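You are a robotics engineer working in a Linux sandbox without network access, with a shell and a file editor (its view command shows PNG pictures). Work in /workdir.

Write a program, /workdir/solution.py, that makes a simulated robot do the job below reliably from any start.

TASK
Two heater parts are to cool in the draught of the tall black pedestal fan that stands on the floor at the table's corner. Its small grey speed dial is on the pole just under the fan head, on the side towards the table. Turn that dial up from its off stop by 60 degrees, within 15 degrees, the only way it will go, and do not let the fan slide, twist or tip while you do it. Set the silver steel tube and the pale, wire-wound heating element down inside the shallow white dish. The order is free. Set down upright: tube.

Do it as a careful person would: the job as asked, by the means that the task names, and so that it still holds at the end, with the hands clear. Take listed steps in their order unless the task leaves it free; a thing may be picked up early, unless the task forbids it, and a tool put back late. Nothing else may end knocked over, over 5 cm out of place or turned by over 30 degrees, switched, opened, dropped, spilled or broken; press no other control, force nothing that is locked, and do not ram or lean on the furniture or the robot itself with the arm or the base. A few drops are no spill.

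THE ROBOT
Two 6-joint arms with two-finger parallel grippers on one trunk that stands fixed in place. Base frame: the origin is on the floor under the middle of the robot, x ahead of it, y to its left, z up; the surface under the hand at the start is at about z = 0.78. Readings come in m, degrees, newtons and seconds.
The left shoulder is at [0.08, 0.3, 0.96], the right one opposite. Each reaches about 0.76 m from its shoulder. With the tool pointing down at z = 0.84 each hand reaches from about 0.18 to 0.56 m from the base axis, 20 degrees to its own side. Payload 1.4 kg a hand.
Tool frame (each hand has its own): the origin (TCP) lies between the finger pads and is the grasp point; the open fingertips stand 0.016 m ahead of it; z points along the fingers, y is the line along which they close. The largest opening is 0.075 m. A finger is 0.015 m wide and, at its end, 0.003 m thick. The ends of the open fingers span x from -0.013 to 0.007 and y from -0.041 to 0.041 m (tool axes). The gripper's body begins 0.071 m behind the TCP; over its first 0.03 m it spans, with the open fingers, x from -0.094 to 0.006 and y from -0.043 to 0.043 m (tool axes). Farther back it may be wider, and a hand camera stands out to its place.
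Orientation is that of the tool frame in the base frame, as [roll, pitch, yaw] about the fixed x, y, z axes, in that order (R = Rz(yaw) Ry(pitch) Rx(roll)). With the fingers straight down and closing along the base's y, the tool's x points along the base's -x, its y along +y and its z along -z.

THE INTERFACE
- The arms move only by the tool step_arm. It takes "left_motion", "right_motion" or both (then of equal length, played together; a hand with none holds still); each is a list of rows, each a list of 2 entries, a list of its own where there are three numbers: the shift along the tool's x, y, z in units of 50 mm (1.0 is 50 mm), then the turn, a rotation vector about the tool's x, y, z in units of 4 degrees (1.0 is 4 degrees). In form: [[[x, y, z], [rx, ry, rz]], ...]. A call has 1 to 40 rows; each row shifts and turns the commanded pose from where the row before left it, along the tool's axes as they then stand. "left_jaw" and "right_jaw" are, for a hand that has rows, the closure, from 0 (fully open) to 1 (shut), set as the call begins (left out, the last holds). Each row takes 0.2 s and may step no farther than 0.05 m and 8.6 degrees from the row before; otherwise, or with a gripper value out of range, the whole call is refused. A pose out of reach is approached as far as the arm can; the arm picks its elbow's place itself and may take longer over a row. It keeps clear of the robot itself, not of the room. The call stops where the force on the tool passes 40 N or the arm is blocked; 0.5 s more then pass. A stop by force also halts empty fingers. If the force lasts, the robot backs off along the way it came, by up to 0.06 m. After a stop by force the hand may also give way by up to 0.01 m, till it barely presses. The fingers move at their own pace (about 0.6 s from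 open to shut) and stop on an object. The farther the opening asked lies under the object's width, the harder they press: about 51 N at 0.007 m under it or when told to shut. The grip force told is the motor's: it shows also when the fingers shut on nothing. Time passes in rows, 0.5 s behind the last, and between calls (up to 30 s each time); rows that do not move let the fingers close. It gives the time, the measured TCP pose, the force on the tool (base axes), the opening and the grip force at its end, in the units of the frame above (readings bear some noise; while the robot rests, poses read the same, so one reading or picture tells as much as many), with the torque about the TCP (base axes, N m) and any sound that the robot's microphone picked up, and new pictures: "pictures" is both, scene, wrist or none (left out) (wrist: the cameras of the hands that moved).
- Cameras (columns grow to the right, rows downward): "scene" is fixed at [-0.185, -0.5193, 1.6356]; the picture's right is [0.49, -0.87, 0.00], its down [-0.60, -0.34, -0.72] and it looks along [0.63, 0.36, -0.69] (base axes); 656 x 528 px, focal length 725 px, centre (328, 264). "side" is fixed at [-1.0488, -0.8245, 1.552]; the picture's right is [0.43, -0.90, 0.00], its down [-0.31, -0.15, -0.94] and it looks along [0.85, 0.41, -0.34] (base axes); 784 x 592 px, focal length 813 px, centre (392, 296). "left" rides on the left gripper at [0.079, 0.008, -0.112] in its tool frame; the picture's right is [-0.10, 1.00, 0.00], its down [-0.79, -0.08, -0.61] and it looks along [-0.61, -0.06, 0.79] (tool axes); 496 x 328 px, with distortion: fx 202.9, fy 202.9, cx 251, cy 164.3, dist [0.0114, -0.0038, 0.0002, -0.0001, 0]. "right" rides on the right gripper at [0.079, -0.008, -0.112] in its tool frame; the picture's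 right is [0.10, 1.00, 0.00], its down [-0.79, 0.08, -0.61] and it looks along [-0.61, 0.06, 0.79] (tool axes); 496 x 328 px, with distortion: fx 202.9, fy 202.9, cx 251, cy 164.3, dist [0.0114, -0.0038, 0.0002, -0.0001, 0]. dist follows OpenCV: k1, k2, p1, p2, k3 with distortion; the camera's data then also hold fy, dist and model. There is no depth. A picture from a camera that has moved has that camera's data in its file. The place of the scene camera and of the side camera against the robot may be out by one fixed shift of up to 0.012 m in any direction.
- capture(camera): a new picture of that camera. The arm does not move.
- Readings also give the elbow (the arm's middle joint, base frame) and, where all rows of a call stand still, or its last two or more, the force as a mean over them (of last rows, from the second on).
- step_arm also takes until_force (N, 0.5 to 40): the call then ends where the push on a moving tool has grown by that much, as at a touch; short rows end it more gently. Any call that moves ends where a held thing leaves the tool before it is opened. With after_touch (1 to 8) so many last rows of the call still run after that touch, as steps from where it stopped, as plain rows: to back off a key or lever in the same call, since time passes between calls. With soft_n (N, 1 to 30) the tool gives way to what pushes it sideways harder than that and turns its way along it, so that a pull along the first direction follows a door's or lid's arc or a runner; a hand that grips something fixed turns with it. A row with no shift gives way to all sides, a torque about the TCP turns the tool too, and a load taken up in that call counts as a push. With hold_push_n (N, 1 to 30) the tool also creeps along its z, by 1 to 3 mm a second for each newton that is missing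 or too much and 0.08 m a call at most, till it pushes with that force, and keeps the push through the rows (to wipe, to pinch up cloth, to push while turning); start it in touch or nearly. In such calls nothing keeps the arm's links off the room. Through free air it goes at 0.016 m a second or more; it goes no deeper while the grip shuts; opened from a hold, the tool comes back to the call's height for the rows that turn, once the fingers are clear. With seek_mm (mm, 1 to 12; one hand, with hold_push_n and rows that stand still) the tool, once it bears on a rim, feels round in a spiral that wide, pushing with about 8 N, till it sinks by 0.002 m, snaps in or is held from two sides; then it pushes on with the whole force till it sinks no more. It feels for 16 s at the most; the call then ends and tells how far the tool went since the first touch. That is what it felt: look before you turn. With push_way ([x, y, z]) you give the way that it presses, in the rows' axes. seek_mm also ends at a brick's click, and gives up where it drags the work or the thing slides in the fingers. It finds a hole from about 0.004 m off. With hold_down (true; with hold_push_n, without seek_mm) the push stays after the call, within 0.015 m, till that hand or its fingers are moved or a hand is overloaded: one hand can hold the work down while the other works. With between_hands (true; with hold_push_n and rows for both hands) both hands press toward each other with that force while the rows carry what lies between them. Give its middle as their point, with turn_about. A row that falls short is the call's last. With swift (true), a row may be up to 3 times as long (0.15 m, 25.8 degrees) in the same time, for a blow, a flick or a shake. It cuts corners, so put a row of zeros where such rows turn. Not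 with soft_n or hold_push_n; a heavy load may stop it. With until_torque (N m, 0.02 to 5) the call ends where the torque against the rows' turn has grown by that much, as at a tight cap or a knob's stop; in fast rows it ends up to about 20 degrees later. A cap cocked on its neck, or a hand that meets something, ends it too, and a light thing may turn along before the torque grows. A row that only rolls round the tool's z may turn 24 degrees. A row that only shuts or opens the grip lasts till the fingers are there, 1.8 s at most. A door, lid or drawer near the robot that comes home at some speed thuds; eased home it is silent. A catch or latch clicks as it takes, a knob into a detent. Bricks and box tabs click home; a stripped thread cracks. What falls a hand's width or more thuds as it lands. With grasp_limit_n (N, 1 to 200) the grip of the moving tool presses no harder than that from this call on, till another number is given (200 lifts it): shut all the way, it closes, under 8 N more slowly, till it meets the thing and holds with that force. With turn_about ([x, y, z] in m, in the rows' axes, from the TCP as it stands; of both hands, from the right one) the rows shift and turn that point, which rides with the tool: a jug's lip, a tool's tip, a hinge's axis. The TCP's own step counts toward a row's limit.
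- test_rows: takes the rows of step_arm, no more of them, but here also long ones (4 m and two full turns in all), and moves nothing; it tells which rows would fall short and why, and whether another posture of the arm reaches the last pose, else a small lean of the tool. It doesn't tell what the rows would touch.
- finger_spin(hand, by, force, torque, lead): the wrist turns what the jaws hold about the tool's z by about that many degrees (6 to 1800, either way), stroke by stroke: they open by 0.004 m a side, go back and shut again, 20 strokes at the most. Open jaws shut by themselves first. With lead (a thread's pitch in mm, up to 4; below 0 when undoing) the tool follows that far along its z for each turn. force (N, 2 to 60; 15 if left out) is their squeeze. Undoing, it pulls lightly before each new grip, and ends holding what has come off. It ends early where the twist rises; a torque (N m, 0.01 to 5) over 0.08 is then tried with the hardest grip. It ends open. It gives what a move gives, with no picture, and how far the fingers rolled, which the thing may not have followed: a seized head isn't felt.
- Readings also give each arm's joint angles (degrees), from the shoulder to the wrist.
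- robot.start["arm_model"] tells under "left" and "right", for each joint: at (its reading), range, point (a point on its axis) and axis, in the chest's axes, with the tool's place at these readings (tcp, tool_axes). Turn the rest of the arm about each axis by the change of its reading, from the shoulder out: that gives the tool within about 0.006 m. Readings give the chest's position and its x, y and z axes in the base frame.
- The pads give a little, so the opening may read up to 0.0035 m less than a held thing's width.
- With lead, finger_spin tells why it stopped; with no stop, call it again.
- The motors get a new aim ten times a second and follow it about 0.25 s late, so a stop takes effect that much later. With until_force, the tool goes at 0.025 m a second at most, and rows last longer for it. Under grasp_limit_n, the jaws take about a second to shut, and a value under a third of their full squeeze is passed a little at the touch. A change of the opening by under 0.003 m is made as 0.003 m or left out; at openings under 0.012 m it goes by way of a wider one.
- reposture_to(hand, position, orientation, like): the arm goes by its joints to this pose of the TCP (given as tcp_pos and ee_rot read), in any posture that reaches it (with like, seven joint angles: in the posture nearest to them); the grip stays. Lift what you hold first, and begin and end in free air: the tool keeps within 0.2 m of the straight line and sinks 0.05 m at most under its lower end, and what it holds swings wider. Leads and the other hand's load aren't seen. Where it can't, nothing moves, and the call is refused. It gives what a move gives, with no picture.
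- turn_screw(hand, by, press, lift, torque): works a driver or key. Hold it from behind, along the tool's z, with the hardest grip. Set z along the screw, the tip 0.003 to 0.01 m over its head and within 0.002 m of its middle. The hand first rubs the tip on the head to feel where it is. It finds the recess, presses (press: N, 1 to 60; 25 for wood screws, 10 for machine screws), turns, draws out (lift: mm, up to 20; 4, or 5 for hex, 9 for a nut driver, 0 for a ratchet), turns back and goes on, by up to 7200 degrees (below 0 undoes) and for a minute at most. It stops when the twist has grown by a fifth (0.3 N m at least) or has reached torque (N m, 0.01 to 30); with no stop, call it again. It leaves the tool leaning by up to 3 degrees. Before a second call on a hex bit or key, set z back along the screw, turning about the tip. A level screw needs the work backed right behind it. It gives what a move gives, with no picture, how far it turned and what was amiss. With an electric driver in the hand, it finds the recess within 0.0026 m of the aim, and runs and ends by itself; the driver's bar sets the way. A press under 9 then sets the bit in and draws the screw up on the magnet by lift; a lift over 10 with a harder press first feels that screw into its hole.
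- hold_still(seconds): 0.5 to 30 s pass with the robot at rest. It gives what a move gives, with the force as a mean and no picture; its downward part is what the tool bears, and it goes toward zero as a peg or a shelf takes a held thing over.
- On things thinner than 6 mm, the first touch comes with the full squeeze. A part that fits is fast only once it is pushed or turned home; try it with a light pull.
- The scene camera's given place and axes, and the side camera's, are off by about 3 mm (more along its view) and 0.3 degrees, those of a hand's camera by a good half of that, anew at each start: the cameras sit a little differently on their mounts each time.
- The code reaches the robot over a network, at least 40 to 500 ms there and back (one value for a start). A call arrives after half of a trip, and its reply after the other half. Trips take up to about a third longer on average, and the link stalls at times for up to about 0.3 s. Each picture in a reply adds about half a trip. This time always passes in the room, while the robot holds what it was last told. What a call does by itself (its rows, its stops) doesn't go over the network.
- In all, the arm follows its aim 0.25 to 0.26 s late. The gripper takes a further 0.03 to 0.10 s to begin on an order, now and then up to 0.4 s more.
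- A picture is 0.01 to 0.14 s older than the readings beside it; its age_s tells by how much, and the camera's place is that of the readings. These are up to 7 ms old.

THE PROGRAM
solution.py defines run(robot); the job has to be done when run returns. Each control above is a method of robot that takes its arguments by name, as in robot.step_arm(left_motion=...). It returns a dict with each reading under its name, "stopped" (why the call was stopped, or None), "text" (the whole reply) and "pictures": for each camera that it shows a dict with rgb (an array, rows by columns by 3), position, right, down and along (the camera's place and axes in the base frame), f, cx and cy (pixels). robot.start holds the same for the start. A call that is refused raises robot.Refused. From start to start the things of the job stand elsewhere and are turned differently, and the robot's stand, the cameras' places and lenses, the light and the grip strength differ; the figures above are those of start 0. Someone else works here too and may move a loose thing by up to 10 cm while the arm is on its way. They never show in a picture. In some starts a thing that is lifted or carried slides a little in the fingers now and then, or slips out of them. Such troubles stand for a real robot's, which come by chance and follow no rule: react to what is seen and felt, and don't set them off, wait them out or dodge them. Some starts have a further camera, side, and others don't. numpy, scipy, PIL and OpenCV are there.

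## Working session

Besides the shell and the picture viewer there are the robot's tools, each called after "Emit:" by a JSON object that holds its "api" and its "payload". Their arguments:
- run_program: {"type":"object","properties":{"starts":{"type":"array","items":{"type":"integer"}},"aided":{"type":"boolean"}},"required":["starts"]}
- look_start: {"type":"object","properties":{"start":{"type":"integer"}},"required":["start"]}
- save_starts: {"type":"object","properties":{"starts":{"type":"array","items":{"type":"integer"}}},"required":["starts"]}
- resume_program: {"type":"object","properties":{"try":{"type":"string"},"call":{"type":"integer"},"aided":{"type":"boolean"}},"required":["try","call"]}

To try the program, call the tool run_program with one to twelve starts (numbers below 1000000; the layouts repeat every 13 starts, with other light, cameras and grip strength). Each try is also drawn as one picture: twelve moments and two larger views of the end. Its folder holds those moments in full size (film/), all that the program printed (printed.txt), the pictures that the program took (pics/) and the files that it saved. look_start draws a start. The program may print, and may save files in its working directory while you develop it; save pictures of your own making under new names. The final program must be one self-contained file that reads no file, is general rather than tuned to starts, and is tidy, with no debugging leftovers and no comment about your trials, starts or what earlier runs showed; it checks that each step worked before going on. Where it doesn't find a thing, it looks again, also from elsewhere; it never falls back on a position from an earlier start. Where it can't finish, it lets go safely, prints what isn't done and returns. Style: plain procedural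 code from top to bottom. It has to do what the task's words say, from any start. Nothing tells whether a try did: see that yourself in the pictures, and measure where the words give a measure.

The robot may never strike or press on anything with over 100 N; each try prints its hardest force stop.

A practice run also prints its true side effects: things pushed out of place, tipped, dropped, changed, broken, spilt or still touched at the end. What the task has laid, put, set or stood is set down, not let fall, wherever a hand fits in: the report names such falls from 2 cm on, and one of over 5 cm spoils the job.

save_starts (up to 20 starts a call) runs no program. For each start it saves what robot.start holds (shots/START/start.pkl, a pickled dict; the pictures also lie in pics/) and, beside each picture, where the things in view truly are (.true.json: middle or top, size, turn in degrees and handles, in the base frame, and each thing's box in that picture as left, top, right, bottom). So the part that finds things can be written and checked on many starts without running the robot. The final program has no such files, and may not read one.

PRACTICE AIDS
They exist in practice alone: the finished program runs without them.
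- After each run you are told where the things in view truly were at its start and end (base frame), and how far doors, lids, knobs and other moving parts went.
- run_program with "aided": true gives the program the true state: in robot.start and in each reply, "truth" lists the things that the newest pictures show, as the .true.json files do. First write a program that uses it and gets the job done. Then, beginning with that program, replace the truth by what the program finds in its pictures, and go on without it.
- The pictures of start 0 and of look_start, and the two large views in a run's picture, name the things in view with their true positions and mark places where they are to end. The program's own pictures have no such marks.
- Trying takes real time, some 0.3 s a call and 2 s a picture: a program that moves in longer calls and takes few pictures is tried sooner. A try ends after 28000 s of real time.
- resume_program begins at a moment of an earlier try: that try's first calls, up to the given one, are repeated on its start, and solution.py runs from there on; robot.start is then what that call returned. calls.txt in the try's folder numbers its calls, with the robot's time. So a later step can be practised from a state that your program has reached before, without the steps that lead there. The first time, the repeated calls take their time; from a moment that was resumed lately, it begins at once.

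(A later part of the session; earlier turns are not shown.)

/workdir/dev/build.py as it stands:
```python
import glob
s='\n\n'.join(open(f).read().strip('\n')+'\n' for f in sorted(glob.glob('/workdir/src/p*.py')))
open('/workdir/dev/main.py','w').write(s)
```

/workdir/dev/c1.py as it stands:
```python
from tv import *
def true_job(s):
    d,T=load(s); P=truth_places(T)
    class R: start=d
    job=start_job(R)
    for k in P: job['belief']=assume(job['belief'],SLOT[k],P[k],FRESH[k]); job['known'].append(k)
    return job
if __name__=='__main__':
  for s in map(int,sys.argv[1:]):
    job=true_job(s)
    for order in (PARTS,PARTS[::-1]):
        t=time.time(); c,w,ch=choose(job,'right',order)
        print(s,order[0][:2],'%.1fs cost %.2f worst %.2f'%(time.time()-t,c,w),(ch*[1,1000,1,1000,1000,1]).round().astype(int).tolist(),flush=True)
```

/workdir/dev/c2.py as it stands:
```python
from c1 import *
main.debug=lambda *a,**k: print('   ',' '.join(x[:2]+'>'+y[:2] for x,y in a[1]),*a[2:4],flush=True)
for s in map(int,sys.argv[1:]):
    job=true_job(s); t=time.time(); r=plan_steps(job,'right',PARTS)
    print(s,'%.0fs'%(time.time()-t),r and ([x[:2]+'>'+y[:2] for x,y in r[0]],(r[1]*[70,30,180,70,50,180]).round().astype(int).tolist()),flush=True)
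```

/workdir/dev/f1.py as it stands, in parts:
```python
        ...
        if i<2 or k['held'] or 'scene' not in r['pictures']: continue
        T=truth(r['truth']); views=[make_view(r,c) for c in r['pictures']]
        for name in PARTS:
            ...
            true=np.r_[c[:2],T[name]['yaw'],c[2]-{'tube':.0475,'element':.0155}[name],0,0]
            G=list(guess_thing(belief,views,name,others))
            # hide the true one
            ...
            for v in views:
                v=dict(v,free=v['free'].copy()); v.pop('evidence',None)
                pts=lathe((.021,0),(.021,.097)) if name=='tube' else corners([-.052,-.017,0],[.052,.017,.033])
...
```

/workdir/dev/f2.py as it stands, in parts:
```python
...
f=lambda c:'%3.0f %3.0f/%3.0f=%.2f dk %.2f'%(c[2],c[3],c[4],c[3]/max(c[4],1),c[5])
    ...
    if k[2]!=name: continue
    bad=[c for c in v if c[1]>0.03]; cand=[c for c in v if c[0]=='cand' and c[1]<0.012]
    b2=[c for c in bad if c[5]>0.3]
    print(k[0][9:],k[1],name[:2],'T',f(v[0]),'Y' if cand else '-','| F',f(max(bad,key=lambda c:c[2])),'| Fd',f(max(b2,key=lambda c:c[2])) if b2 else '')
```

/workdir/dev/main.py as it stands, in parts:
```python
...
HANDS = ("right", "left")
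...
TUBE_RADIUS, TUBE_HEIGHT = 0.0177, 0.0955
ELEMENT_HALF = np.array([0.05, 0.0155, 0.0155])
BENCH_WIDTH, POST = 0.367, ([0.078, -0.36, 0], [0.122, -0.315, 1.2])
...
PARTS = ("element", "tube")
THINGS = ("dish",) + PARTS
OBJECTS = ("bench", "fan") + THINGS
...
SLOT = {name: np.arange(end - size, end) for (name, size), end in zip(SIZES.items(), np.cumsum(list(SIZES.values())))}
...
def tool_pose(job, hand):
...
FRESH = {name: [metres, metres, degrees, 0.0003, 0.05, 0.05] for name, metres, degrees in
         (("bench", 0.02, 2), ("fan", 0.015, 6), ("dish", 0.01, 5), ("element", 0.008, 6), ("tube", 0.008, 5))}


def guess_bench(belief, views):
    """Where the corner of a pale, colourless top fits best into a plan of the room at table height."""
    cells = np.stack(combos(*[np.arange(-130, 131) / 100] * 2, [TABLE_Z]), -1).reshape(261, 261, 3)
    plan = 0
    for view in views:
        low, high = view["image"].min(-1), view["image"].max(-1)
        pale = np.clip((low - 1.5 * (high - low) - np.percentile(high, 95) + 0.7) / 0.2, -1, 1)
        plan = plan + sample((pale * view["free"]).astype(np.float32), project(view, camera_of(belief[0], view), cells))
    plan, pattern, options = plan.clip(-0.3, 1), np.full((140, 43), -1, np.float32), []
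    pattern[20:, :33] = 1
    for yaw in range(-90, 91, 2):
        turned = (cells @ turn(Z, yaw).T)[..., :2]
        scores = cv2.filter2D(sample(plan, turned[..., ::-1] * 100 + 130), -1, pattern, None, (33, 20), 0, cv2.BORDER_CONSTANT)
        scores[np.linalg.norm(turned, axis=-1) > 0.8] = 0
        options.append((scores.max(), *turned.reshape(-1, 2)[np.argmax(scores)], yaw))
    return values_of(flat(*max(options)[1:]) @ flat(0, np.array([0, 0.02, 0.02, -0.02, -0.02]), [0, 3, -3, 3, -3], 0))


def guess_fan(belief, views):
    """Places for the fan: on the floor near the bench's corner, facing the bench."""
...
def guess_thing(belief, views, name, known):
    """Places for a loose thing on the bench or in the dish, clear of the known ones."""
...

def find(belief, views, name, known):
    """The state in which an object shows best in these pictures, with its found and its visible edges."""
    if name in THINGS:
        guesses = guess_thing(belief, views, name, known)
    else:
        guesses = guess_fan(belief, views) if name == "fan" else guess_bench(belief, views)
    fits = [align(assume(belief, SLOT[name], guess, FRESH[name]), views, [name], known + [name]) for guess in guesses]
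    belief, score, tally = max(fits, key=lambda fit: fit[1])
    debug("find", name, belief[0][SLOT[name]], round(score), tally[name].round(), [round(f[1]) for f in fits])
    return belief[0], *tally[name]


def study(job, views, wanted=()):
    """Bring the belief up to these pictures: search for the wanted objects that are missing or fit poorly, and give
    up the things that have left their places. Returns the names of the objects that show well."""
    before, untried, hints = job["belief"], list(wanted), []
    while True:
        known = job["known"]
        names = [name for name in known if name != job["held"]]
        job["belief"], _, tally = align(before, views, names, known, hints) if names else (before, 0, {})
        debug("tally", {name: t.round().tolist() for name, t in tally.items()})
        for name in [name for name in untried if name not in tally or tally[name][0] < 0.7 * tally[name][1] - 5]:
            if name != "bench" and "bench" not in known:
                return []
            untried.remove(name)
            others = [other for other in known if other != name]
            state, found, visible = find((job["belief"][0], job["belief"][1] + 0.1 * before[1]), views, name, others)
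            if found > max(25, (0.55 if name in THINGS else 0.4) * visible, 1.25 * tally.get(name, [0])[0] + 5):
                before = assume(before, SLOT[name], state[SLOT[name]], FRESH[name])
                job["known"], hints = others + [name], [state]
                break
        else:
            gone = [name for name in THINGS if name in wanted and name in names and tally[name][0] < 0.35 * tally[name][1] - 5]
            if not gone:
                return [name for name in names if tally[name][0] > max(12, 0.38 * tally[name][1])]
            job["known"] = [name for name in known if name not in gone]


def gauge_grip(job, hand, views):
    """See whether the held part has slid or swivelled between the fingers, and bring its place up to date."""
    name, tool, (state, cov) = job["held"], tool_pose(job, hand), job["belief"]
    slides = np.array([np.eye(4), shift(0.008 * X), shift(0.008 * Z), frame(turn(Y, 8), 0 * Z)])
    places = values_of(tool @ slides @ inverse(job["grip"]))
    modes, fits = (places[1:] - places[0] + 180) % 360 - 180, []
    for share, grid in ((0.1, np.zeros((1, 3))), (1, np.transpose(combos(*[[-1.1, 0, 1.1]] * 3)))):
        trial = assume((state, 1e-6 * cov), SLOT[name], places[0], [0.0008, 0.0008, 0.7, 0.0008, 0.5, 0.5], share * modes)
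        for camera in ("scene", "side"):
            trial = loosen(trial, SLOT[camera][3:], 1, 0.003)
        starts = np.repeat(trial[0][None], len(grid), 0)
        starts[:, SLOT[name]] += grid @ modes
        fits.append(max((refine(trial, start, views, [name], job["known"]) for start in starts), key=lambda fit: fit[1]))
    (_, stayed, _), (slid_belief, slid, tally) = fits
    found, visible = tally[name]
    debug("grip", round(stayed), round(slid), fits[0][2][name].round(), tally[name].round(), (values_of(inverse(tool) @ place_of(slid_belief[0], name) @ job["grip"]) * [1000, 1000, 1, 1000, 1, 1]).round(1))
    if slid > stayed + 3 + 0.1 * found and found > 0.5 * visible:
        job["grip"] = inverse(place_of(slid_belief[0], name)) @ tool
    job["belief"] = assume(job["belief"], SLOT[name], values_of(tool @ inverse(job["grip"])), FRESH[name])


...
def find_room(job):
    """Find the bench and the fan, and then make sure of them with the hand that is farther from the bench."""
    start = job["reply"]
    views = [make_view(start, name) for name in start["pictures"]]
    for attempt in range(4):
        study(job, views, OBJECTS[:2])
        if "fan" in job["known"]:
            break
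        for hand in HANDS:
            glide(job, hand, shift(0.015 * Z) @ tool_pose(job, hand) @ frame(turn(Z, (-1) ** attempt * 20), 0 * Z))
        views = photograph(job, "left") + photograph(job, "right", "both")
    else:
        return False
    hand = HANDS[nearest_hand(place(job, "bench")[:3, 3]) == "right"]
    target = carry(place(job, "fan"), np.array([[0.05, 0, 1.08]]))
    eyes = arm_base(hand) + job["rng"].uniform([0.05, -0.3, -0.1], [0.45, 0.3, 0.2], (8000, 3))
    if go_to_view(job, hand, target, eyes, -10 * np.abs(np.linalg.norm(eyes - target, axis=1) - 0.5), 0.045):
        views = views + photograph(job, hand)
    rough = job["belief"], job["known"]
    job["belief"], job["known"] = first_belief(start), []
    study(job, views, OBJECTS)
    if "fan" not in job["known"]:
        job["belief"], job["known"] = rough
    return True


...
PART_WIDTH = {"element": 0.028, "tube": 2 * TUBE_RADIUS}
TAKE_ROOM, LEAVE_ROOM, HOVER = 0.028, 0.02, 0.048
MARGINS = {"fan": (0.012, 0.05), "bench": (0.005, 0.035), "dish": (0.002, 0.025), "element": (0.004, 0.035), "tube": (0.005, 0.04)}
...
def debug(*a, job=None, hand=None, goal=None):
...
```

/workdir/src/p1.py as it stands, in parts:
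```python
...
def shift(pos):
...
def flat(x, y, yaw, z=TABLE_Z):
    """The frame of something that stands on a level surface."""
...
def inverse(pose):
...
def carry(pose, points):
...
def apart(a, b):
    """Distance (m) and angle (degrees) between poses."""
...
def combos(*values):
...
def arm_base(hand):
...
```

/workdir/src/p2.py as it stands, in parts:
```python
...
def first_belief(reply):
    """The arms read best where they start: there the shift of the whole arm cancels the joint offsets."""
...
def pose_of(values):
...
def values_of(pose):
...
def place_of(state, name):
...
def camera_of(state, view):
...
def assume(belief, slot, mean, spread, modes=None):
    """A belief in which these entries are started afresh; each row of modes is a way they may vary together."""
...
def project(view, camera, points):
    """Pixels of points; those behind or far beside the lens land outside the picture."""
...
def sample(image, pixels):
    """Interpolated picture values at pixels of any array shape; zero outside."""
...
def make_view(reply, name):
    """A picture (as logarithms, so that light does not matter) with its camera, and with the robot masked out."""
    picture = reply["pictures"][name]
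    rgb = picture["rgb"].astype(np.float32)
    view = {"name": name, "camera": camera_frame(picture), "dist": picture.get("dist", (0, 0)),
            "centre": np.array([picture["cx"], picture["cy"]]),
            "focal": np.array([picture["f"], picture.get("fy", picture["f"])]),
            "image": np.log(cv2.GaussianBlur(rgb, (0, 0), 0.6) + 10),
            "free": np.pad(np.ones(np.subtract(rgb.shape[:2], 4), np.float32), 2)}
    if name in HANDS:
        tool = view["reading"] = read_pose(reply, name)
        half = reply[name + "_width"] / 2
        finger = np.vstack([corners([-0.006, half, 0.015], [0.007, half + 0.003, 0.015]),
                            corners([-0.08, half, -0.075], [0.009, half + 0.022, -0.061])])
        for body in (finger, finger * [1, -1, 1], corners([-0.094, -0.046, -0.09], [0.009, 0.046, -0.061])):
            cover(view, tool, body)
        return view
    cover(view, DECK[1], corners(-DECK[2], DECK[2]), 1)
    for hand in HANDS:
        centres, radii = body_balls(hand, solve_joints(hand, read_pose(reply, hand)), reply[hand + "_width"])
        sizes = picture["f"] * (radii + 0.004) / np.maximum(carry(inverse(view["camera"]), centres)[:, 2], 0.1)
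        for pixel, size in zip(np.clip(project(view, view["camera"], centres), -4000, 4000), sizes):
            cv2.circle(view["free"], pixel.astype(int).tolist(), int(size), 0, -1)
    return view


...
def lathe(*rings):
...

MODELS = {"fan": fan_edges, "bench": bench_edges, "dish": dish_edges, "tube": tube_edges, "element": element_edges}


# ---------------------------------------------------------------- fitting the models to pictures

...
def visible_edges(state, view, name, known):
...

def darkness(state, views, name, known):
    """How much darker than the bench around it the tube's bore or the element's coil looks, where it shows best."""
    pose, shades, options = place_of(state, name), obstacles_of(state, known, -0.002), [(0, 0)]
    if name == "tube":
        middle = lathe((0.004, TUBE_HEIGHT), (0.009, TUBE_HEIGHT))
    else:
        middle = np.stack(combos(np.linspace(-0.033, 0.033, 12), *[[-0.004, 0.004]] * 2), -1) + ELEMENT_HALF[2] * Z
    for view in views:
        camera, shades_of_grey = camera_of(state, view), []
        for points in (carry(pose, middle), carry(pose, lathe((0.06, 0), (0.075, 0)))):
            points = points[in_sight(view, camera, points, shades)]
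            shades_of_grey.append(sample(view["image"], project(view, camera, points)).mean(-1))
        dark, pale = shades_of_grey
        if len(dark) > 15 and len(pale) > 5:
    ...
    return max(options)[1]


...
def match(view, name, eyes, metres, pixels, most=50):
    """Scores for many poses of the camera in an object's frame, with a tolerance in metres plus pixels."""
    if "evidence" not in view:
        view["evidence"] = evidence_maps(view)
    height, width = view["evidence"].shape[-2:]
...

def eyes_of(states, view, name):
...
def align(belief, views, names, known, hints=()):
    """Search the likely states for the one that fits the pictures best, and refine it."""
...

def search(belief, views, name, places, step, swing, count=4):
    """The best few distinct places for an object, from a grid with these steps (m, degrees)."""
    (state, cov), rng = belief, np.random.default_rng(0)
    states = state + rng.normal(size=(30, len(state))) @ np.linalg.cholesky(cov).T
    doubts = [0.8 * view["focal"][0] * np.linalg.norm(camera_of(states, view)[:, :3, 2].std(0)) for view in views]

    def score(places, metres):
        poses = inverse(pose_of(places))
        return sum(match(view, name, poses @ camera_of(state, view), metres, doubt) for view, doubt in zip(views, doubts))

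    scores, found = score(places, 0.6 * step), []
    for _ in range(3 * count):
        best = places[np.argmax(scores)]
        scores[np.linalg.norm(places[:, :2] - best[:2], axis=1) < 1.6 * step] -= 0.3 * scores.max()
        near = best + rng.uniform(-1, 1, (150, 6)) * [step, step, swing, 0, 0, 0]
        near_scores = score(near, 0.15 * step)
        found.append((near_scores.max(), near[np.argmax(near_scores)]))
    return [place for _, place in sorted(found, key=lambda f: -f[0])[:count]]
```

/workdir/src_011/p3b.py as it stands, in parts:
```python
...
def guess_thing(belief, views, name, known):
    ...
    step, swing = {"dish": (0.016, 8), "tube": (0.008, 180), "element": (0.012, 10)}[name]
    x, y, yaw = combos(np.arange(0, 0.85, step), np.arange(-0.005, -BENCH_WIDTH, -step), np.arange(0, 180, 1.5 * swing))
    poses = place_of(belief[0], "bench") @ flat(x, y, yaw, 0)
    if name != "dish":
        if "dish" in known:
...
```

```bash
cd /workdir; python - <<'E'
def sub(f,a,b):
    s=open(f).read(); assert s.count(a)==1,(f,a,s.count(a)); open(f,'w').write(s.replace(a,b))
sub('src/p2.py','''def darkness(state''','''def unexplained(state, view, known):
    """The picture with the edges of these objects masked out, so that they cannot be taken for something else."""
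    free = view["free"].copy()
    for name in known:
        edges, eye = visible_edges(state, view, name, known), eyes_of(state, view, name)
        ends = edges[:, None, :3] + edges[:, None, 3:6] * [[-0.008], [0.008]]
        cv2.polylines(free, project(view, eye, ends).round().astype(np.int32), False, 0, 3)
    return {**view, "free": free, "evidence": None}


def darkness(state''')
sub('src/p2.py','''    if "evidence" not in view:''','''    if view["evidence"] is None:''')
sub('src/p2.py','''            "image": np.log(cv2.GaussianBlur(rgb, (0, 0), 0.6) + 10),
''','''            "image": np.log(cv2.GaussianBlur(rgb, (0, 0), 0.6) + 10), "evidence": None,
''')
s=open('src/p2.py').read(); i=s.index('def search(')
s=s[:i]+'''def search(belief, views, name, places, step, swing, count=4):
    """The best few distinct places for an object, from a grid with these steps (m, degrees). What shows well in one
    picture counts for more than what shows poorly in all."""
    (state, cov), rng = belief, np.random.default_rng(0)
    states = state + rng.normal(size=(30, len(state))) @ np.linalg.cholesky(cov).T
    doubts = [0.8 * view["focal"][0] * np.linalg.norm(camera_of(states, view)[:, :3, 2].std(0)) for view in views]

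    def score(places, metres):
        eyes = [inverse(pose_of(places)) @ camera_of(state, view) for view in views]
        each = np.array([match(view, name, eye, metres, doubt) for view, eye, doubt in zip(views, eyes, doubts)])
        return (each * np.abs(each) ** 2).sum(0)

    scores, found = score(places, 0.6 * step), []
    for _ in range(3 * count):
        best = places[np.argmax(scores)]
        scores[np.linalg.norm(places[:, :2] - best[:2], axis=1) < 1.6 * step] *= 0.35
        near = best + rng.uniform(-1, 1, (150, 6)) * [step, step, swing, 0, 0, 0]
        near_scores = score(near, 0.15 * step)
        found.append((near_scores.max(), near[np.argmax(near_scores)]))
    return [place for _, place in sorted(found, key=lambda f: -f[0])[:count]]
'''
open('src/p2.py','w').write(s)
E
cd dev; python build.py; python - <<'E'
s=open('f1.py').read()
s=s.replace("G=list(guess_thing","views=[unexplained(k['state'],v,[o for o in others if o!='fan']) for v in views0]; G=list(guess_thing").replace("views=[make_view(r,c) for c in r['pictures']]","views0=[make_view(r,c) for c in r['pictures']]").replace("v.pop('evidence',None)","v['evidence']=None")
open('f1.py','w').write(s)
s=open('f2.py').read()
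s=s.replace("bad=[c for c in v if c[1]>0.03]","bad=[c for c in v if c[1]>0.03] or [('',0,0,0,0,0,np.zeros(6))]").replace("'| Fd',f(max(b2,key=lambda c:c[2])) if b2 else '')","max(bad,key=lambda c:c[2])[6][:3].round(2),'| Fd',f(max(b2,key=lambda c:c[2])) if b2 else '')")
s=s.replace("    print(k[0]","    w=max(bad,key=lambda c:c[2]); t=v[0]\n    if not cand or w[3]>.45*w[4] and w[3]>20 or t[3]<.66*t[4]: print(k[0]")
open('f2.py','w').write(s)
E
export OMP_NUM_THREADS=1 OPENBLAS_NUM_THREADS=1; (timeout 560 python f1.py /tmp/f1a.pkl 011_start{20,10,11,12,13,14} 010_start6 & timeout 560 python f1.py /tmp/f1b.pkl 011_start{2,4,5,7,8} 010_start{0,1}; wait) 2>&1 | tail -5; python f2.py
```

```text
20 2 el T  38  61/ 78=0.79 dk 0.73 Y | F  12  33/ 67=0.49 dk 0.34 [ 0.96 -0.57  0.4 ] | Fd  12  33/ 67=0.49 dk 0.34
20 10 el T  28  42/ 48=0.88 dk 0.83 - | F  13  34/ 67=0.50 dk 0.35 [ 0.98 -0.57 -0.23] | Fd  13  34/ 67=0.50 dk 0.35
20 11 el T  50  80/ 99=0.80 dk 0.90 Y | F  13  33/ 66=0.50 dk 0.35 [ 0.97 -0.57 -0.02] | Fd  13  33/ 66=0.50 dk 0.35
10 4 el T  67 111/145=0.76 dk 0.55 Y | F  10  30/ 61=0.49 dk 0.32 [ 0.72 -0.57 -0.34] | Fd  10  30/ 61=0.49 dk 0.32
11 2 el T  37  54/ 58=0.94 dk 1.06 Y | F  12  32/ 65=0.49 dk 0.35 [ 0.98 -0.67 -0.34] | Fd  12  32/ 65=0.49 dk 0.35
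11 8 el T  66 103/120=0.85 dk 1.23 - | F   7  44/118=0.37 dk 0.11 [ 1.06 -0.67  1.52] | Fd  -0  58/161=0.36 dk 0.47
11 14 el T  39  59/ 67=0.88 dk 1.07 - | F  11  32/ 67=0.48 dk 0.33 [ 0.85 -0.67 -0.04] | Fd  11  32/ 67=0.48 dk 0.33
11 15 el T  56  86/101=0.85 dk 1.05 - | F  12  32/ 62=0.51 dk 0.29 [  0.42  -0.67 179.73] | Fd  11  32/ 67=0.48 dk 0.34
12 2 el T  52  80/ 93=0.86 dk 1.19 Y | F  11  31/ 66=0.48 dk 0.34 [ 0.95 -0.42 -0.41] | Fd  11  31/ 66=0.48 dk 0.34
12 9 el T  42  65/ 74=0.88 dk 1.08 Y | F  16  38/ 71=0.54 dk 1.15 [ 0.88 -0.04 -3.52] | Fd  16  38/ 71=0.54 dk 1.15
12 15 el T  45  66/ 70=0.94 dk 1.25 Y | F  10  28/ 59=0.47 dk 0.33 [ 1.03 -0.42  0.03] | Fd  10  28/ 59=0.47 dk 0.33
12 16 el T  44  65/ 69=0.94 dk 1.12 Y | F  11  31/ 67=0.46 dk 0.30 [ 0.88 -0.42 -0.56] | Fd  11  31/ 67=0.46 dk 0.30
13 11 el T  41  80/129=0.62 dk 1.05 Y | F   9  29/ 66=0.45 dk 0.46 [ 0.88 -0.62 -0.69] | Fd   9  29/ 66=0.45 dk 0.46
13 17 el T  43  72/ 97=0.74 dk 0.92 Y | F  11  31/ 67=0.46 dk 0.45 [ 0.85 -0.62 -0.25] | Fd  11  31/ 67=0.46 dk 0.45
2 2 el T  57  89/108=0.83 dk 0.93 Y | F  20  40/ 66=0.60 dk 0.18 [ 0.91 -0.63 -0.5 ] | Fd 
2 8 el T  71 111/133=0.84 dk 1.11 Y | F  17  37/ 64=0.58 dk 0.19 [ 0.89 -0.63 -0.39] | Fd 
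2 14 el T  25  40/ 50=0.79 dk 0.81 - | F  15  36/ 64=0.55 dk 0.18 [ 0.87 -0.63 -0.28] | Fd 
2 15 el T  62  98/121=0.81 dk 0.95 Y | F  17  38/ 68=0.56 dk 0.18 [ 0.89 -0.63 -0.66] | Fd 
4 2 el T   7  11/ 11=0.96 dk 0.00 - | F  14  60/132=0.45 dk 0.42 [ 1.03 -0.67 -0.94] | Fd  14  60/132=0.45 dk 0.42
4 8 el T  19  30/ 36=0.84 dk 0.00 - | F  11  52/120=0.43 dk 0.40 [ 1.02 -0.67 -0.38] | Fd  11  52/120=0.43 dk 0.40
4 14 el T   6  10/ 12=0.79 dk 0.00 - | F  17  52/112=0.47 dk 0.30 [ 1.05 -0.67 -0.54] | Fd  17  56/121=0.46 dk 0.33
4 15 el T  36  58/ 69=0.84 dk 0.49 - | F  12  35/ 76=0.46 dk 0.17 [ 0.99 -0.67 -0.92] | Fd  11  46/ 93=0.49 dk 0.34
5 2 el T  56  89/109=0.82 dk 1.15 Y | F  12  39/ 83=0.46 dk 0.45 [ 0.66 -0.41  2.58] | Fd  12  39/ 83=0.46 dk 0.45
5 3 el T   2   5/  8=0.63 dk 0.00 - | F   9  35/ 82=0.43 dk 0.43 [ 0.6  -0.41  2.04] | Fd   9  35/ 82=0.43 dk 0.43
5 11 el T  26  42/ 49=0.85 dk 1.14 - | F   9  30/ 62=0.49 dk 0.44 [ 0.7  -0.41  2.31] | Fd   9  30/ 62=0.49 dk 0.44
5 17 el T  69 109/130=0.84 dk 1.10 Y | F  10  35/ 77=0.46 dk 0.52 [ 0.75 -0.41  2.14] | Fd  10  35/ 77=0.46 dk 0.52
5 18 el T  63 104/130=0.80 dk 0.93 Y | F  12  38/ 80=0.47 dk 0.55 [ 0.75 -0.41  2.1 ] | Fd  12  38/ 80=0.47 dk 0.55
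7 2 el T  26  50/ 70=0.71 dk 0.56 - | F  12  32/ 67=0.48 dk 0.32 [ 0.96 -0.57 -0.2 ] | Fd  12  32/ 67=0.48 dk 0.32
7 14 el T  37  58/ 69=0.84 dk 0.84 Y | F   2  55/120=0.46 dk 0.36 [ 1.02 -0.57  0.04] | Fd   2  55/120=0.46 dk 0.36
7 15 el T  81 122/136=0.90 dk 0.69 Y | F  11  31/ 67=0.47 dk 0.33 [ 0.96 -0.57 -0.15] | Fd  11  31/ 67=0.47 dk 0.33
8 2 el T  34  54/ 65=0.83 dk 0.86 Y | F  22  69/134=0.51 dk 0.68 [ 0.6  -0.57 -0.2 ] | Fd  22  69/134=0.51 dk 0.68
8 8 el T  50  77/ 88=0.87 dk 1.24 - | F  15  35/ 63=0.56 dk 0.29 [ 1.06 -0.57  0.11] | Fd  14  33/ 62=0.54 dk 0.32
8 14 el T  61  95/113=0.84 dk 1.00 Y | F  17  37/ 64=0.58 dk 0.31 [ 0.91 -0.57  0.08] | Fd  17  37/ 64=0.58 dk 0.31
8 15 el T  49  76/ 90=0.85 dk 1.04 - | F  22  66/131=0.50 dk 0.55 [ 0.93 -0.57 -0.29] | Fd  22  66/131=0.50 dk 0.55
0 8 el T  53  82/ 96=0.85 dk 1.25 Y | F  12  20/ 24=0.84 dk 0.00 [  0.63  -0.28 175.57] | Fd   3  32/ 94=0.34 dk 0.42
1 21 el T  54  84/101=0.83 dk 0.69 Y | F   9  24/ 50=0.49 dk -0.07 [ 0.3  -0.73 -0.93] | Fd 
20 2 tu T   0   0/  0=0.00 dk 0.00 - | F   7  27/ 67=0.41 dk 1.21 [  1.15  -0.4  175.47] | Fd   7  27/ 67=0.41 dk 1.21
20 8 tu T  31  66/115=0.57 dk 1.74 Y | F   1  22/ 70=0.32 dk 0.00 [ 0.68 -0.42 15.16] | Fd  -2  22/ 79=0.27 dk 0.38
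20 10 tu T  35  71/118=0.60 dk 1.92 Y | F  -2  11/ 41=0.26 dk 0.33 [  0.59  -0.39 -44.48] | Fd  -2  11/ 41=0.26 dk 0.33
20 11 tu T  24  55/104=0.53 dk 1.97 Y | F   5  11/ 20=0.57 dk 0.00 [   0.65   -0.52 -148.2 ] | Fd 
10 4 tu T  24  45/ 70=0.64 dk 1.09 Y | F   0   0/  0=0.00 dk 0.00 [ 0.36 -0.57 64.11] | Fd 
10 16 tu T   3  16/ 44=0.36 dk 0.00 - | F   4  25/ 68=0.36 dk 1.46 [  1.08  -0.4  155.34] | Fd   4  25/ 68=0.36 dk 1.46
10 17 tu T   7  16/ 32=0.51 dk 0.73 Y | F   3  17/ 47=0.36 dk 0.00 [  1.1   -0.39 -48.83] | Fd   2  23/ 70=0.33 dk 0.98
11 8 tu T   0   0/  0=0.00 dk 0.00 - | F   0   9/ 29=0.32 dk 0.00 [  0.54  -0.48 120.86] | Fd 
12 2 tu T  35  70/115=0.61 dk 1.43 Y | F   1  23/ 63=0.37 dk 1.34 [ 1.1600e+00 -4.0000e-02 -1.6348e+02] | Fd   1  23/ 63=0.37 dk 1.34
12 3 tu T  29  60/103=0.58 dk 1.28 Y | F   0  22/ 70=0.31 dk 1.87 [ 1.120e+00 -7.000e-02  9.295e+01] | Fd   0  22/ 70=0.31 dk 1.87
12 15 tu T  30  66/119=0.56 dk 0.69 Y | F  -7  14/ 66=0.21 dk 0.00 [  0.73  -0.15 103.83] | Fd  -8  15/ 74=0.20 dk 0.93
12 16 tu T  15  30/ 50=0.61 dk 0.00 Y | F  -2  13/ 45=0.28 dk 0.00 [  0.73  -0.14 103.92] | Fd 
13 4 tu T  14  29/ 49=0.59 dk 0.00 Y | F   2  19/ 45=0.43 dk 0.00 [  0.79  -0.6  177.05] | Fd 
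13 5 tu T  14  29/ 50=0.59 dk 0.00 Y | F   7  19/ 30=0.63 dk 0.00 [  0.78  -0.6  177.1 ] | Fd 
13 11 tu T  15  26/ 36=0.73 dk 0.00 Y | F  11  23/ 41=0.57 dk 0.00 [  0.65  -0.56 175.87] | Fd 
13 17 tu T  33  66/109=0.61 dk 0.73 Y | F   8  47/121=0.39 dk 0.74 [ 1.07 -0.45  3.77] | Fd   8  47/121=0.39 dk 0.74
14 16 tu T  20  39/ 64=0.61 dk 1.30 Y | F  12  20/ 26=0.77 dk 0.00 [  0.46  -0.72 147.29] | Fd 
6 5 tu T  34  55/ 67=0.82 dk 1.79 Y | F  14  21/ 25=0.84 dk 0.00 [ 6.000e-02 -8.200e-01 -7.638e+01] | Fd 
6 11 tu T  33  54/ 67=0.81 dk 1.82 Y | F  12  21/ 29=0.72 dk 0.00 [ 5.0000e-02 -8.1000e-01 -1.9084e+02] | Fd 
6 17 tu T  38  71/106=0.67 dk 0.61 Y | F  13  21/ 27=0.80 dk 0.00 [  0.13  -0.85 -91.24] | Fd  -2  27/ 94=0.29 dk 1.78
6 18 tu T  25  52/ 88=0.59 dk 0.60 Y | F  13  20/ 24=0.84 dk 0.00 [ 7.000e-02 -8.200e-01 -7.261e+01] | Fd  12  22/ 33=0.67 dk 0.31
2 15 tu T  37  71/110=0.64 dk 0.63 Y | F   4  21/ 55=0.38 dk 0.29 [   0.47   -0.63 -162.03] | Fd 
4 2 tu T  16  32/ 53=0.60 dk 1.37 Y | F   2   7/ 16=0.41 dk 0.00 [ 0.63 -0.46  4.4 ] | Fd 
4 8 tu T  17  33/ 55=0.60 dk 1.37 Y | F   0   0/  0=0.00 dk 0.00 [ 0.36 -0.67 84.06] | Fd  -9  17/ 87=0.20 dk 0.72
4 14 tu T  21  45/ 79=0.57 dk 1.04 Y | F   2   8/ 17=0.45 dk 0.00 [  0.65  -0.4  -76.34] | Fd 
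5 2 tu T   0   0/  0=0.00 dk 0.00 - | F  -0   7/ 23=0.30 dk 1.12 [  0.68  -0.11 -63.42] | Fd  -0   7/ 23=0.30 dk 1.12
5 3 tu T   0   0/  0=0.00 dk 0.00 - | F   1   7/ 18=0.42 dk 0.00 [ 6.8000e-01 -1.1000e-01  1.2755e+02] | Fd 
5 5 tu T   0   0/  0=0.00 dk 0.00 - | F   3   6/ 10=0.64 dk 0.00 [ 0.66 -0.13 72.89] | Fd 
5 11 tu T  21  44/ 74=0.60 dk 1.55 Y | F   3   5/  5=0.90 dk 0.00 [ 0.7  -0.1  51.64] | Fd 
5 17 tu T  22  48/ 89=0.54 dk 0.96 - | F   4  12/ 25=0.47 dk 0.00 [ 0.69 -0.11 28.58] | Fd 
5 18 tu T  21  48/ 85=0.56 dk 1.15 - | F   1   9/ 23=0.39 dk 0.00 [  0.62  -0.15 129.05] | Fd  -7  13/ 65=0.20 dk 0.89
7 2 tu T   3   4/  4=0.98 dk 0.00 - | F   5  25/ 68=0.37 dk 1.28 [  1.12  -0.39 176.22] | Fd   5  25/ 68=0.37 dk 1.28
7 15 tu T  33  65/105=0.62 dk 1.05 Y | F   5  13/ 28=0.48 dk 0.00 [   0.57   -0.23 -105.18] | Fd 
8 2 tu T  31  51/ 68=0.76 dk 1.08 Y | F  11  27/ 53=0.52 dk 0.65 [ 1.15 -0.41 93.36] | Fd  11  27/ 53=0.52 dk 0.65
8 14 tu T   5  26/ 69=0.38 dk 0.65 - | F  12  35/ 74=0.47 dk 0.63 [ 1.15 -0.42 28.26] | Fd  12  35/ 74=0.47 dk 0.63
8 15 tu T  11  33/ 72=0.46 dk 0.63 - | F   5  44/127=0.35 dk -0.04 [   1.16   -0.42 -163.71] | Fd 
0 8 tu T   4   7/  8=0.86 dk 0.00 - | F   9  29/ 67=0.43 dk 1.67 [   1.11   -0.44 -165.81] | Fd   9  29/ 67=0.43 dk 1.67
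0 17 tu T  40  75/114=0.65 dk 0.63 Y | F   5  47/136=0.35 dk -0.01 [  1.11  -0.44 127.78] | Fd   1  48/138=0.35 dk 1.78
1 2 tu T  38  59/ 71=0.83 dk 2.16 Y | F  14  20/ 21=0.97 dk 0.00 [  0.62  -0.68 -17.38] | Fd 
1 8 tu T  38  59/ 71=0.84 dk 2.13 Y | F  14  21/ 23=0.92 dk 0.00 [  0.46  -0.68 -33.66] | Fd 
1 14 tu T  37  59/ 71=0.83 dk 2.18 Y | F  14  21/ 22=0.93 dk 0.00 [   0.41   -0.68 -173.52] | Fd  -0  18/ 59=0.30 dk 1.48
1 20 tu T  12  32/ 66=0.48 dk 0.00 Y | F  14  22/ 24=0.90 dk 0.00 [ 0.41 -0.68 98.47] | Fd 
1 21 tu T  35  66/100=0.66 dk 1.08 Y | F  14  21/ 23=0.93 dk 0.00 [  0.62  -0.68 -43.64] | Fd 
```

```bash
cd /workdir; python - <<'E'
def sub(f,a,b):
    s=open(f).read(); assert s.count(a)==1,(f,a,s.count(a)); open(f,'w').write(s.replace(a,b))
sub('src/p2.py','''    if name == "tube":
        middle = lathe((0.004, TUBE_HEIGHT), (0.009, TUBE_HEIGHT))
    else:
        middle = np.stack(combos(np.linspace(-0.033, 0.033, 12), *[[-0.004, 0.004]] * 2), -1) + ELEMENT_HALF[2] * Z
''','')
sub('src/p2.py','carry(pose, middle), carry','carry(pose, DARK_SPOTS[name]), carry')
sub('src/p2.py','''"tube": tube_edges, "element": element_edges}
''','''"tube": tube_edges, "element": element_edges}
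DARK_SPOTS = {"tube": lathe((0.008, TUBE_HEIGHT), (0.012, TUBE_HEIGHT)),
              "element": np.stack(combos(np.linspace(-0.033, 0.033, 12), *[[-0.004, 0.004]] * 2), -1) + ELEMENT_HALF[2] * Z}
''')
sub('src/p2.py','''    def score(places, metres):
        eyes = [inverse(pose_of(places)) @ camera_of(state, view) for view in views]
        each = np.array([match(view, name, eye, metres, doubt) for view, eye, doubt in zip(views, eyes, doubts)])
        return (each * np.abs(each) ** 2).sum(0)
''','''    def score(places, metres):
        total = 0
        for view, doubt in zip(views, doubts):
            eyes = inverse(pose_of(places)) @ camera_of(state, view)
            fit = match(view, name, eyes, metres, doubt)
            if name in DARK_SPOTS:
                grey = view["image"].mean(-1)
                dark = (np.percentile(grey, 90) - grey).clip(0.1, 1).astype(np.float32) * view["free"]
                fit = (fit + 0.1) * sample(dark, project(view, eyes, DARK_SPOTS[name][::5])).mean(1)
            total = total + fit * np.abs(fit)
        return total
''')
sub('src/p3b.py','''    x, y, yaw = combos(np.arange(0, 0.85, step), np.arange(-0.005, -BENCH_WIDTH, -step), np.arange(0, 180, 1.5 * swing))
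    poses = place_of(belief[0], "bench") @ flat(x, y, yaw, 0)
''','''    x, y, yaw = combos(np.arange(0, 0.9, step), np.arange(-0.005, 0.015 - BENCH_WIDTH, -step), np.arange(0, 180, 1.5 * swing))
    poses = place_of(belief[0], "bench") @ flat(x, y, yaw, 0)
    poses = poses[np.min([apart(poses, shift(arm_base(hand)))[0] for hand in HANDS], 0) < 0.88]
''')
E
cd dev; python build.py; sed -i 's/or w\[3\]>.45\*w\[4\] and w\[3\]>20 or t\[3\]<.66\*t\[4\]/and t[3]>20 or b2 and max(c[3]\/max(c[4],1) for c in b2)>.46 or t[3]>20 and (t[3]<.55*t[4] or t[5]<.5)/; s/c\[5\]>0.3\]/c[5]>0.4 and c[3]>20]/' f2.py
export OMP_NUM_THREADS=1 OPENBLAS_NUM_THREADS=1; (timeout 560 python f1.py /tmp/f1a.pkl 011_start{20,10,11,12,13,14} 010_start6 & timeout 560 python f1.py /tmp/f1b.pkl 011_start{2,4,5,7,8} 010_start{0,1}; wait) 2>&1 | tail -5; python f2.py
```

```text
12 9 el T  42  65/ 74=0.88 dk 1.08 Y | F  14  38/ 75=0.50 dk 1.15 [ 8.800e-01 -4.000e-02  1.743e+02] | Fd  14  38/ 75=0.50 dk 1.15
13 17 el T  43  72/ 97=0.74 dk 0.92 Y | F  11  31/ 65=0.47 dk 0.45 [ 0.85 -0.62 -0.3 ] | Fd  11  31/ 65=0.47 dk 0.45
4 8 el T  19  30/ 36=0.84 dk 0.00 - | F   2  59/161=0.37 dk 0.46 [ 0.84 -0.67 -0.51] | Fd   2  59/161=0.37 dk 0.46
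4 15 el T  36  58/ 69=0.84 dk 0.49 Y | F   8  28/ 67=0.42 dk 0.19 [ 0.45 -0.67  0.09] | Fd   6  23/ 46=0.49 dk 0.60
7 2 el T  26  50/ 70=0.71 dk 0.56 Y | F   9  25/ 50=0.49 dk 0.66 [  0.61  -0.27 164.52] | Fd   9  25/ 50=0.49 dk 0.66
8 2 el T  34  54/ 65=0.83 dk 0.86 Y | F  20  68/133=0.51 dk 0.62 [ 0.58 -0.57 -0.09] | Fd  20  68/133=0.51 dk 0.62
8 15 el T  49  76/ 90=0.85 dk 1.04 Y | F  22  66/132=0.50 dk 0.53 [ 0.89 -0.57 -0.4 ] | Fd  22  66/132=0.50 dk 0.53
20 11 tu T  24  55/104=0.53 dk 2.08 Y | F  11  36/ 81=0.45 dk 0.27 [  0.6   -0.41 145.51] | Fd 
13 4 tu T  14  29/ 49=0.59 dk 0.00 Y | F   2  20/ 48=0.42 dk 0.24 [  0.78  -0.6  -62.08] | Fd 
13 5 tu T  14  29/ 50=0.59 dk 0.00 Y | F   5  13/ 23=0.55 dk 0.93 [ 0.7  -0.27  5.59] | Fd 
13 11 tu T  15  26/ 36=0.73 dk 0.00 - | F  10  22/ 38=0.58 dk 0.00 [ 0.65 -0.56  4.51] | Fd 
5 17 tu T  22  48/ 89=0.54 dk 1.00 - | F   1   9/ 22=0.39 dk 0.00 [ 6.9000e-01 -1.1000e-01 -1.7227e+02] | Fd 
5 18 tu T  21  48/ 85=0.56 dk 1.19 - | F   1   8/ 23=0.34 dk 0.00 [ 0.62 -0.16 27.55] | Fd 
8 2 tu T  31  51/ 68=0.76 dk 1.10 Y | F   9  26/ 55=0.48 dk 0.40 [  0.4   -0.53 160.16] | Fd   9  26/ 55=0.48 dk 0.40
8 14 tu T   5  26/ 69=0.38 dk 0.75 Y | F   7  30/ 73=0.41 dk 0.30 [  0.67  -0.41 176.29] | Fd 
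8 15 tu T  11  33/ 72=0.46 dk 0.69 Y | F   4   7/  9=0.77 dk 0.95 [   0.32   -0.39 -128.98] | Fd 
1 20 tu T  12  32/ 66=0.48 dk 0.00 Y | F   3  22/ 64=0.35 dk 0.42 [  0.2   -0.7  175.82] | Fd   3  22/ 64=0.35 dk 0.42
```

```bash
cd /workdir; python - <<'E'
def sub(f,a,b):
    s=open(f).read(); assert s.count(a)==1,(f,a,s.count(a)); open(f,'w').write(s.replace(a,b))
def fn(f,name,new):
    s=open(f).read(); i=s.index('def %s('%name); j=s.find('\n\n\n',i); j=len(s) if j<0 else j
    open(f,'w').write(s[:i]+new.strip('\n')+s[j:] if new else s[:i]+s[j+3:])
open('dev/edit.py','w').write('''def sub(f,a,b):
    f='/workdir/src/'+f+'.py'; s=open(f).read(); assert s.count(a)==1,(f,a,s.count(a)); open(f,'w').write(s.replace(a,b))
def fn(f,name,new):
    f='/workdir/src/'+f+'.py'; s=open(f).read(); i=s.index('def %s('%name); j=s.find('\\n\\n\\n',i); j=len(s) if j<0 else j
    open(f,'w').write((s[:i]+new.strip('\\n')+s[j:] if new else s[:i]+s[j+3:]).rstrip('\\n')+'\\n')
''')
E
cd dev; python - <<'E'
from edit import *
sub('p3b','''    return values_of(flat(*max(options)[1:]) @ flat(0, np.array([0, 0.02, 0.02, -0.02, -0.02]), [0, 3, -3, 3, -3], 0))
''','''    corner, nearby = flat(*max(options)[1:]), combos(np.arange(-0.3, 0.31, 0.02), [-0.02, 0, 0.02], [-3, 0, 3])
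    return [values_of(corner), *search(belief, views, "bench", values_of(corner @ flat(*nearby, 0)), 0.02, 3)]
''')
fn('p3b','find','''
def find(belief, views, name, known):
    """The state in which an object shows best in these pictures, and how many of its edges are found there: none, if
    it is not convincing."""
    if name in THINGS:
        views = [unexplained(belief[0], view, [other for other in known if other != "fan"]) for view in views]
        guesses = guess_thing(belief, views, name, known)
    else:
        guesses = guess_fan(belief, views) if name == "fan" else guess_bench(belief, views)
    if belief[0][SLOT[name]].any():
        guesses.append(belief[0][SLOT[name]])
    fits = [align(assume(belief, SLOT[name], guess, FRESH[name]), views, [name], known + [name]) for guess in guesses]
    for (state, _), score, tally in sorted(fits, key=lambda fit: -fit[1]):
        found, visible = tally[name]
        dark = darkness(state, views, name, known) if name in PARTS else 1
        debug("find", name, state[SLOT[name]], round(score), tally[name].round(), round(float(dark), 2), [round(f[1]) for f in fits])
        if found > max(25, CONVINCING[name] * visible) and dark > 0.45:
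            return state, found
    return belief[0], 0
''')
sub('p3b','''("tube", 0.008, 5))}
''','''("tube", 0.008, 5))}
CONVINCING = {"bench": 0.45, "fan": 0.4, "dish": 0.55, "element": 0.58, "tube": 0.5}
''')
sub('p3b','''            state, found, visible = find((job["belief"][0], job["belief"][1] + 0.1 * before[1]), views, name, others)
            if found > max(25, (0.55 if name in THINGS else 0.4) * visible, 1.25 * tally.get(name, [0])[0] + 5):
''','''            state, found = find((job["belief"][0], job["belief"][1] + 0.1 * before[1]), views, name, others)
            if found > 1.25 * tally.get(name, [0])[0] + 5:
''')
fn('p3b','gauge_grip','')
sub('p3b','''        gauge_grip(job, hand, views)
''','''        carried = values_of(tool_pose(job, hand) @ inverse(job["grip"]))
        job["belief"] = assume(job["belief"], SLOT[job["held"]], carried, FRESH[job["held"]])
''')
sub('p3b','''    job["belief"], job["known"] = first_belief(start), []
    study(job, views, OBJECTS)
''','''    job["belief"], job["known"] = first_belief(start), []
    for name in OBJECTS[:2]:
        job["belief"] = assume(job["belief"], SLOT[name], rough[0][0][SLOT[name]], FRESH[name])
    study(job, views, OBJECTS)
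''')
sub('p5','TAKE_ROOM, LEAVE_ROOM, HOVER = 0.028, 0.02, 0.048','TAKE_ROOM, LEAVE_ROOM, HOVER = 0.028, 0.02, 0.07')
E
python build.py; export OMP_NUM_THREADS=1 OPENBLAS_NUM_THREADS=1; (python c2.py 0 1 2 3 4 5 6 > /tmp/o1 & python c2.py 7 8 9 10 11 12 > /tmp/o2; wait); cat /tmp/o1 /tmp/o2; cat t10.py
```

```text
    el>di tu>di 0.72 0.6
    tu>di el>di 1.09 0.67
0 6s (['el>di', 'tu>di'], [[-8, 12, 73, 6, 20, -11], [28, 6, 164, -47, -27, 94]])
    el>di tu>di 4.57 1.33
    tu>di el>di 5.19 1.35
    el>be el>di tu>di 1.83 0.7
    el>be tu>di el>di 3.97 1.11
    tu>be el>di tu>di 4.61 1.32
    tu>be tu>di el>di 5.16 1.34
1 24s (['el>be', 'el>di', 'tu>di'], [[-5, 19, 44, -70, 17, -159], [49, 30, 157, 18, -19, 1], [63, 9, 166, 42, 32, 3]])
    el>di tu>di 0.54 0.71
    tu>di el>di 0.84 0.68
2 6s (['el>di', 'tu>di'], [[23, 7, 166, -26, 0, -128], [48, 0, 52, 42, -22, 83]])
    el>di tu>di 0.41 0.59
    tu>di el>di 0.52 0.55
3 6s (['el>di', 'tu>di'], [[-6, 0, -153, -13, 15, 19], [34, -3, 90, 44, -26, -145]])
    el>di tu>di 0.21 0.53
    tu>di el>di 0.35 0.52
4 5s (['el>di', 'tu>di'], [[43, -2, -23, -27, 0, 90], [48, 7, -163, 40, -21, -128]])
    el>di tu>di 4.37 1.36
    tu>di el>di 4.94 1.33
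    el>be el>di tu>di 2.22 0.84
    el>be tu>di el>di 2.12 0.79
    tu>be el>di tu>di 5.84 1.42
    tu>be tu>di el>di 7.0 1.45
5 24s (['el>be', 'el>di', 'tu>di'], [[22, 6, -58, -54, 23, -21], [51, -23, -76, 35, -1, 101], [69, 16, 30, -43, -26, 63]])
    el>di tu>di 0.99 0.7
    tu>di el>di 1.12 0.63
6 6s (['el>di', 'tu>di'], [[33, -5, 70, 25, 0, 91], [37, -5, 134, -46, -26, -13]])
    el>di tu>di 1.62 0.68
    tu>di el>di 1.24 0.63
7 6s (['tu>di', 'el>di'], [[68, 15, 61, 48, 28, -103], [48, -26, -73, -15, -4, -40]])
    el>di tu>di 0.57 0.68
    tu>di el>di 0.99 0.68
8 6s (['el>di', 'tu>di'], [[23, -8, 102, 28, -1, -54], [39, -1, 47, -43, -23, 120]])
    el>di tu>di 0.19 0.53
    tu>di el>di 0.54 0.62
9 6s (['el>di', 'tu>di'], [[26, -5, -52, 28, 0, 90], [41, 2, -105, -39, -2, -149]])
    el>di tu>di 0.18 0.45
    tu>di el>di 0.42 0.53
10 6s (['el>di', 'tu>di'], [[44, 6, -18, -24, 0, -50], [36, -2, 105, 44, 22, -93]])
    el>di tu>di 0.4 0.59
    tu>di el>di 0.5 0.48
11 6s (['el>di', 'tu>di'], [[39, -11, 77, -17, -3, -38], [49, 8, 120, 45, 27, -143]])
    el>di tu>di 3.71 1.36
    tu>di el>di 1.21 0.64
12 6s (['tu>di', 'el>di'], [[61, 5, 91, -49, -28, 31], [49, 26, -166, 36, 0, -85]])
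from tv import *
D=[]; main.debug=lambda *a,**k: D.append(a)
side=int(sys.argv[1])
for s in map(int,sys.argv[2:]):
    d,T=load(s); P=truth_places(T)
    class R: start=d
    job=start_job(R); views=[make_view(d,c) for c in d['pictures'] if side or c!='side']; out=''; t=time.time(); D.clear()
    study(job,views,OBJECTS); tal=[a for a in D if a[0]=='tally'][-1][1]
    for n in OBJECTS:
        a=[a for a in D if a[0]=='find' and a[1]==n]
        if not a: continue
        a=a[-1]; ok=n in job['known']; e=err(n,job['belief'][0][SLOT[n]] if ok else a[2],P[n]).round().astype(int)
        out+=' | %s%s %d,%d,%d %d/%d'%('' if ok else '!',n[:2],*e,*(tal[n] if ok else a[4]))
    print(s,'%.0fs'%(time.time()-t),out,flush=True)
```

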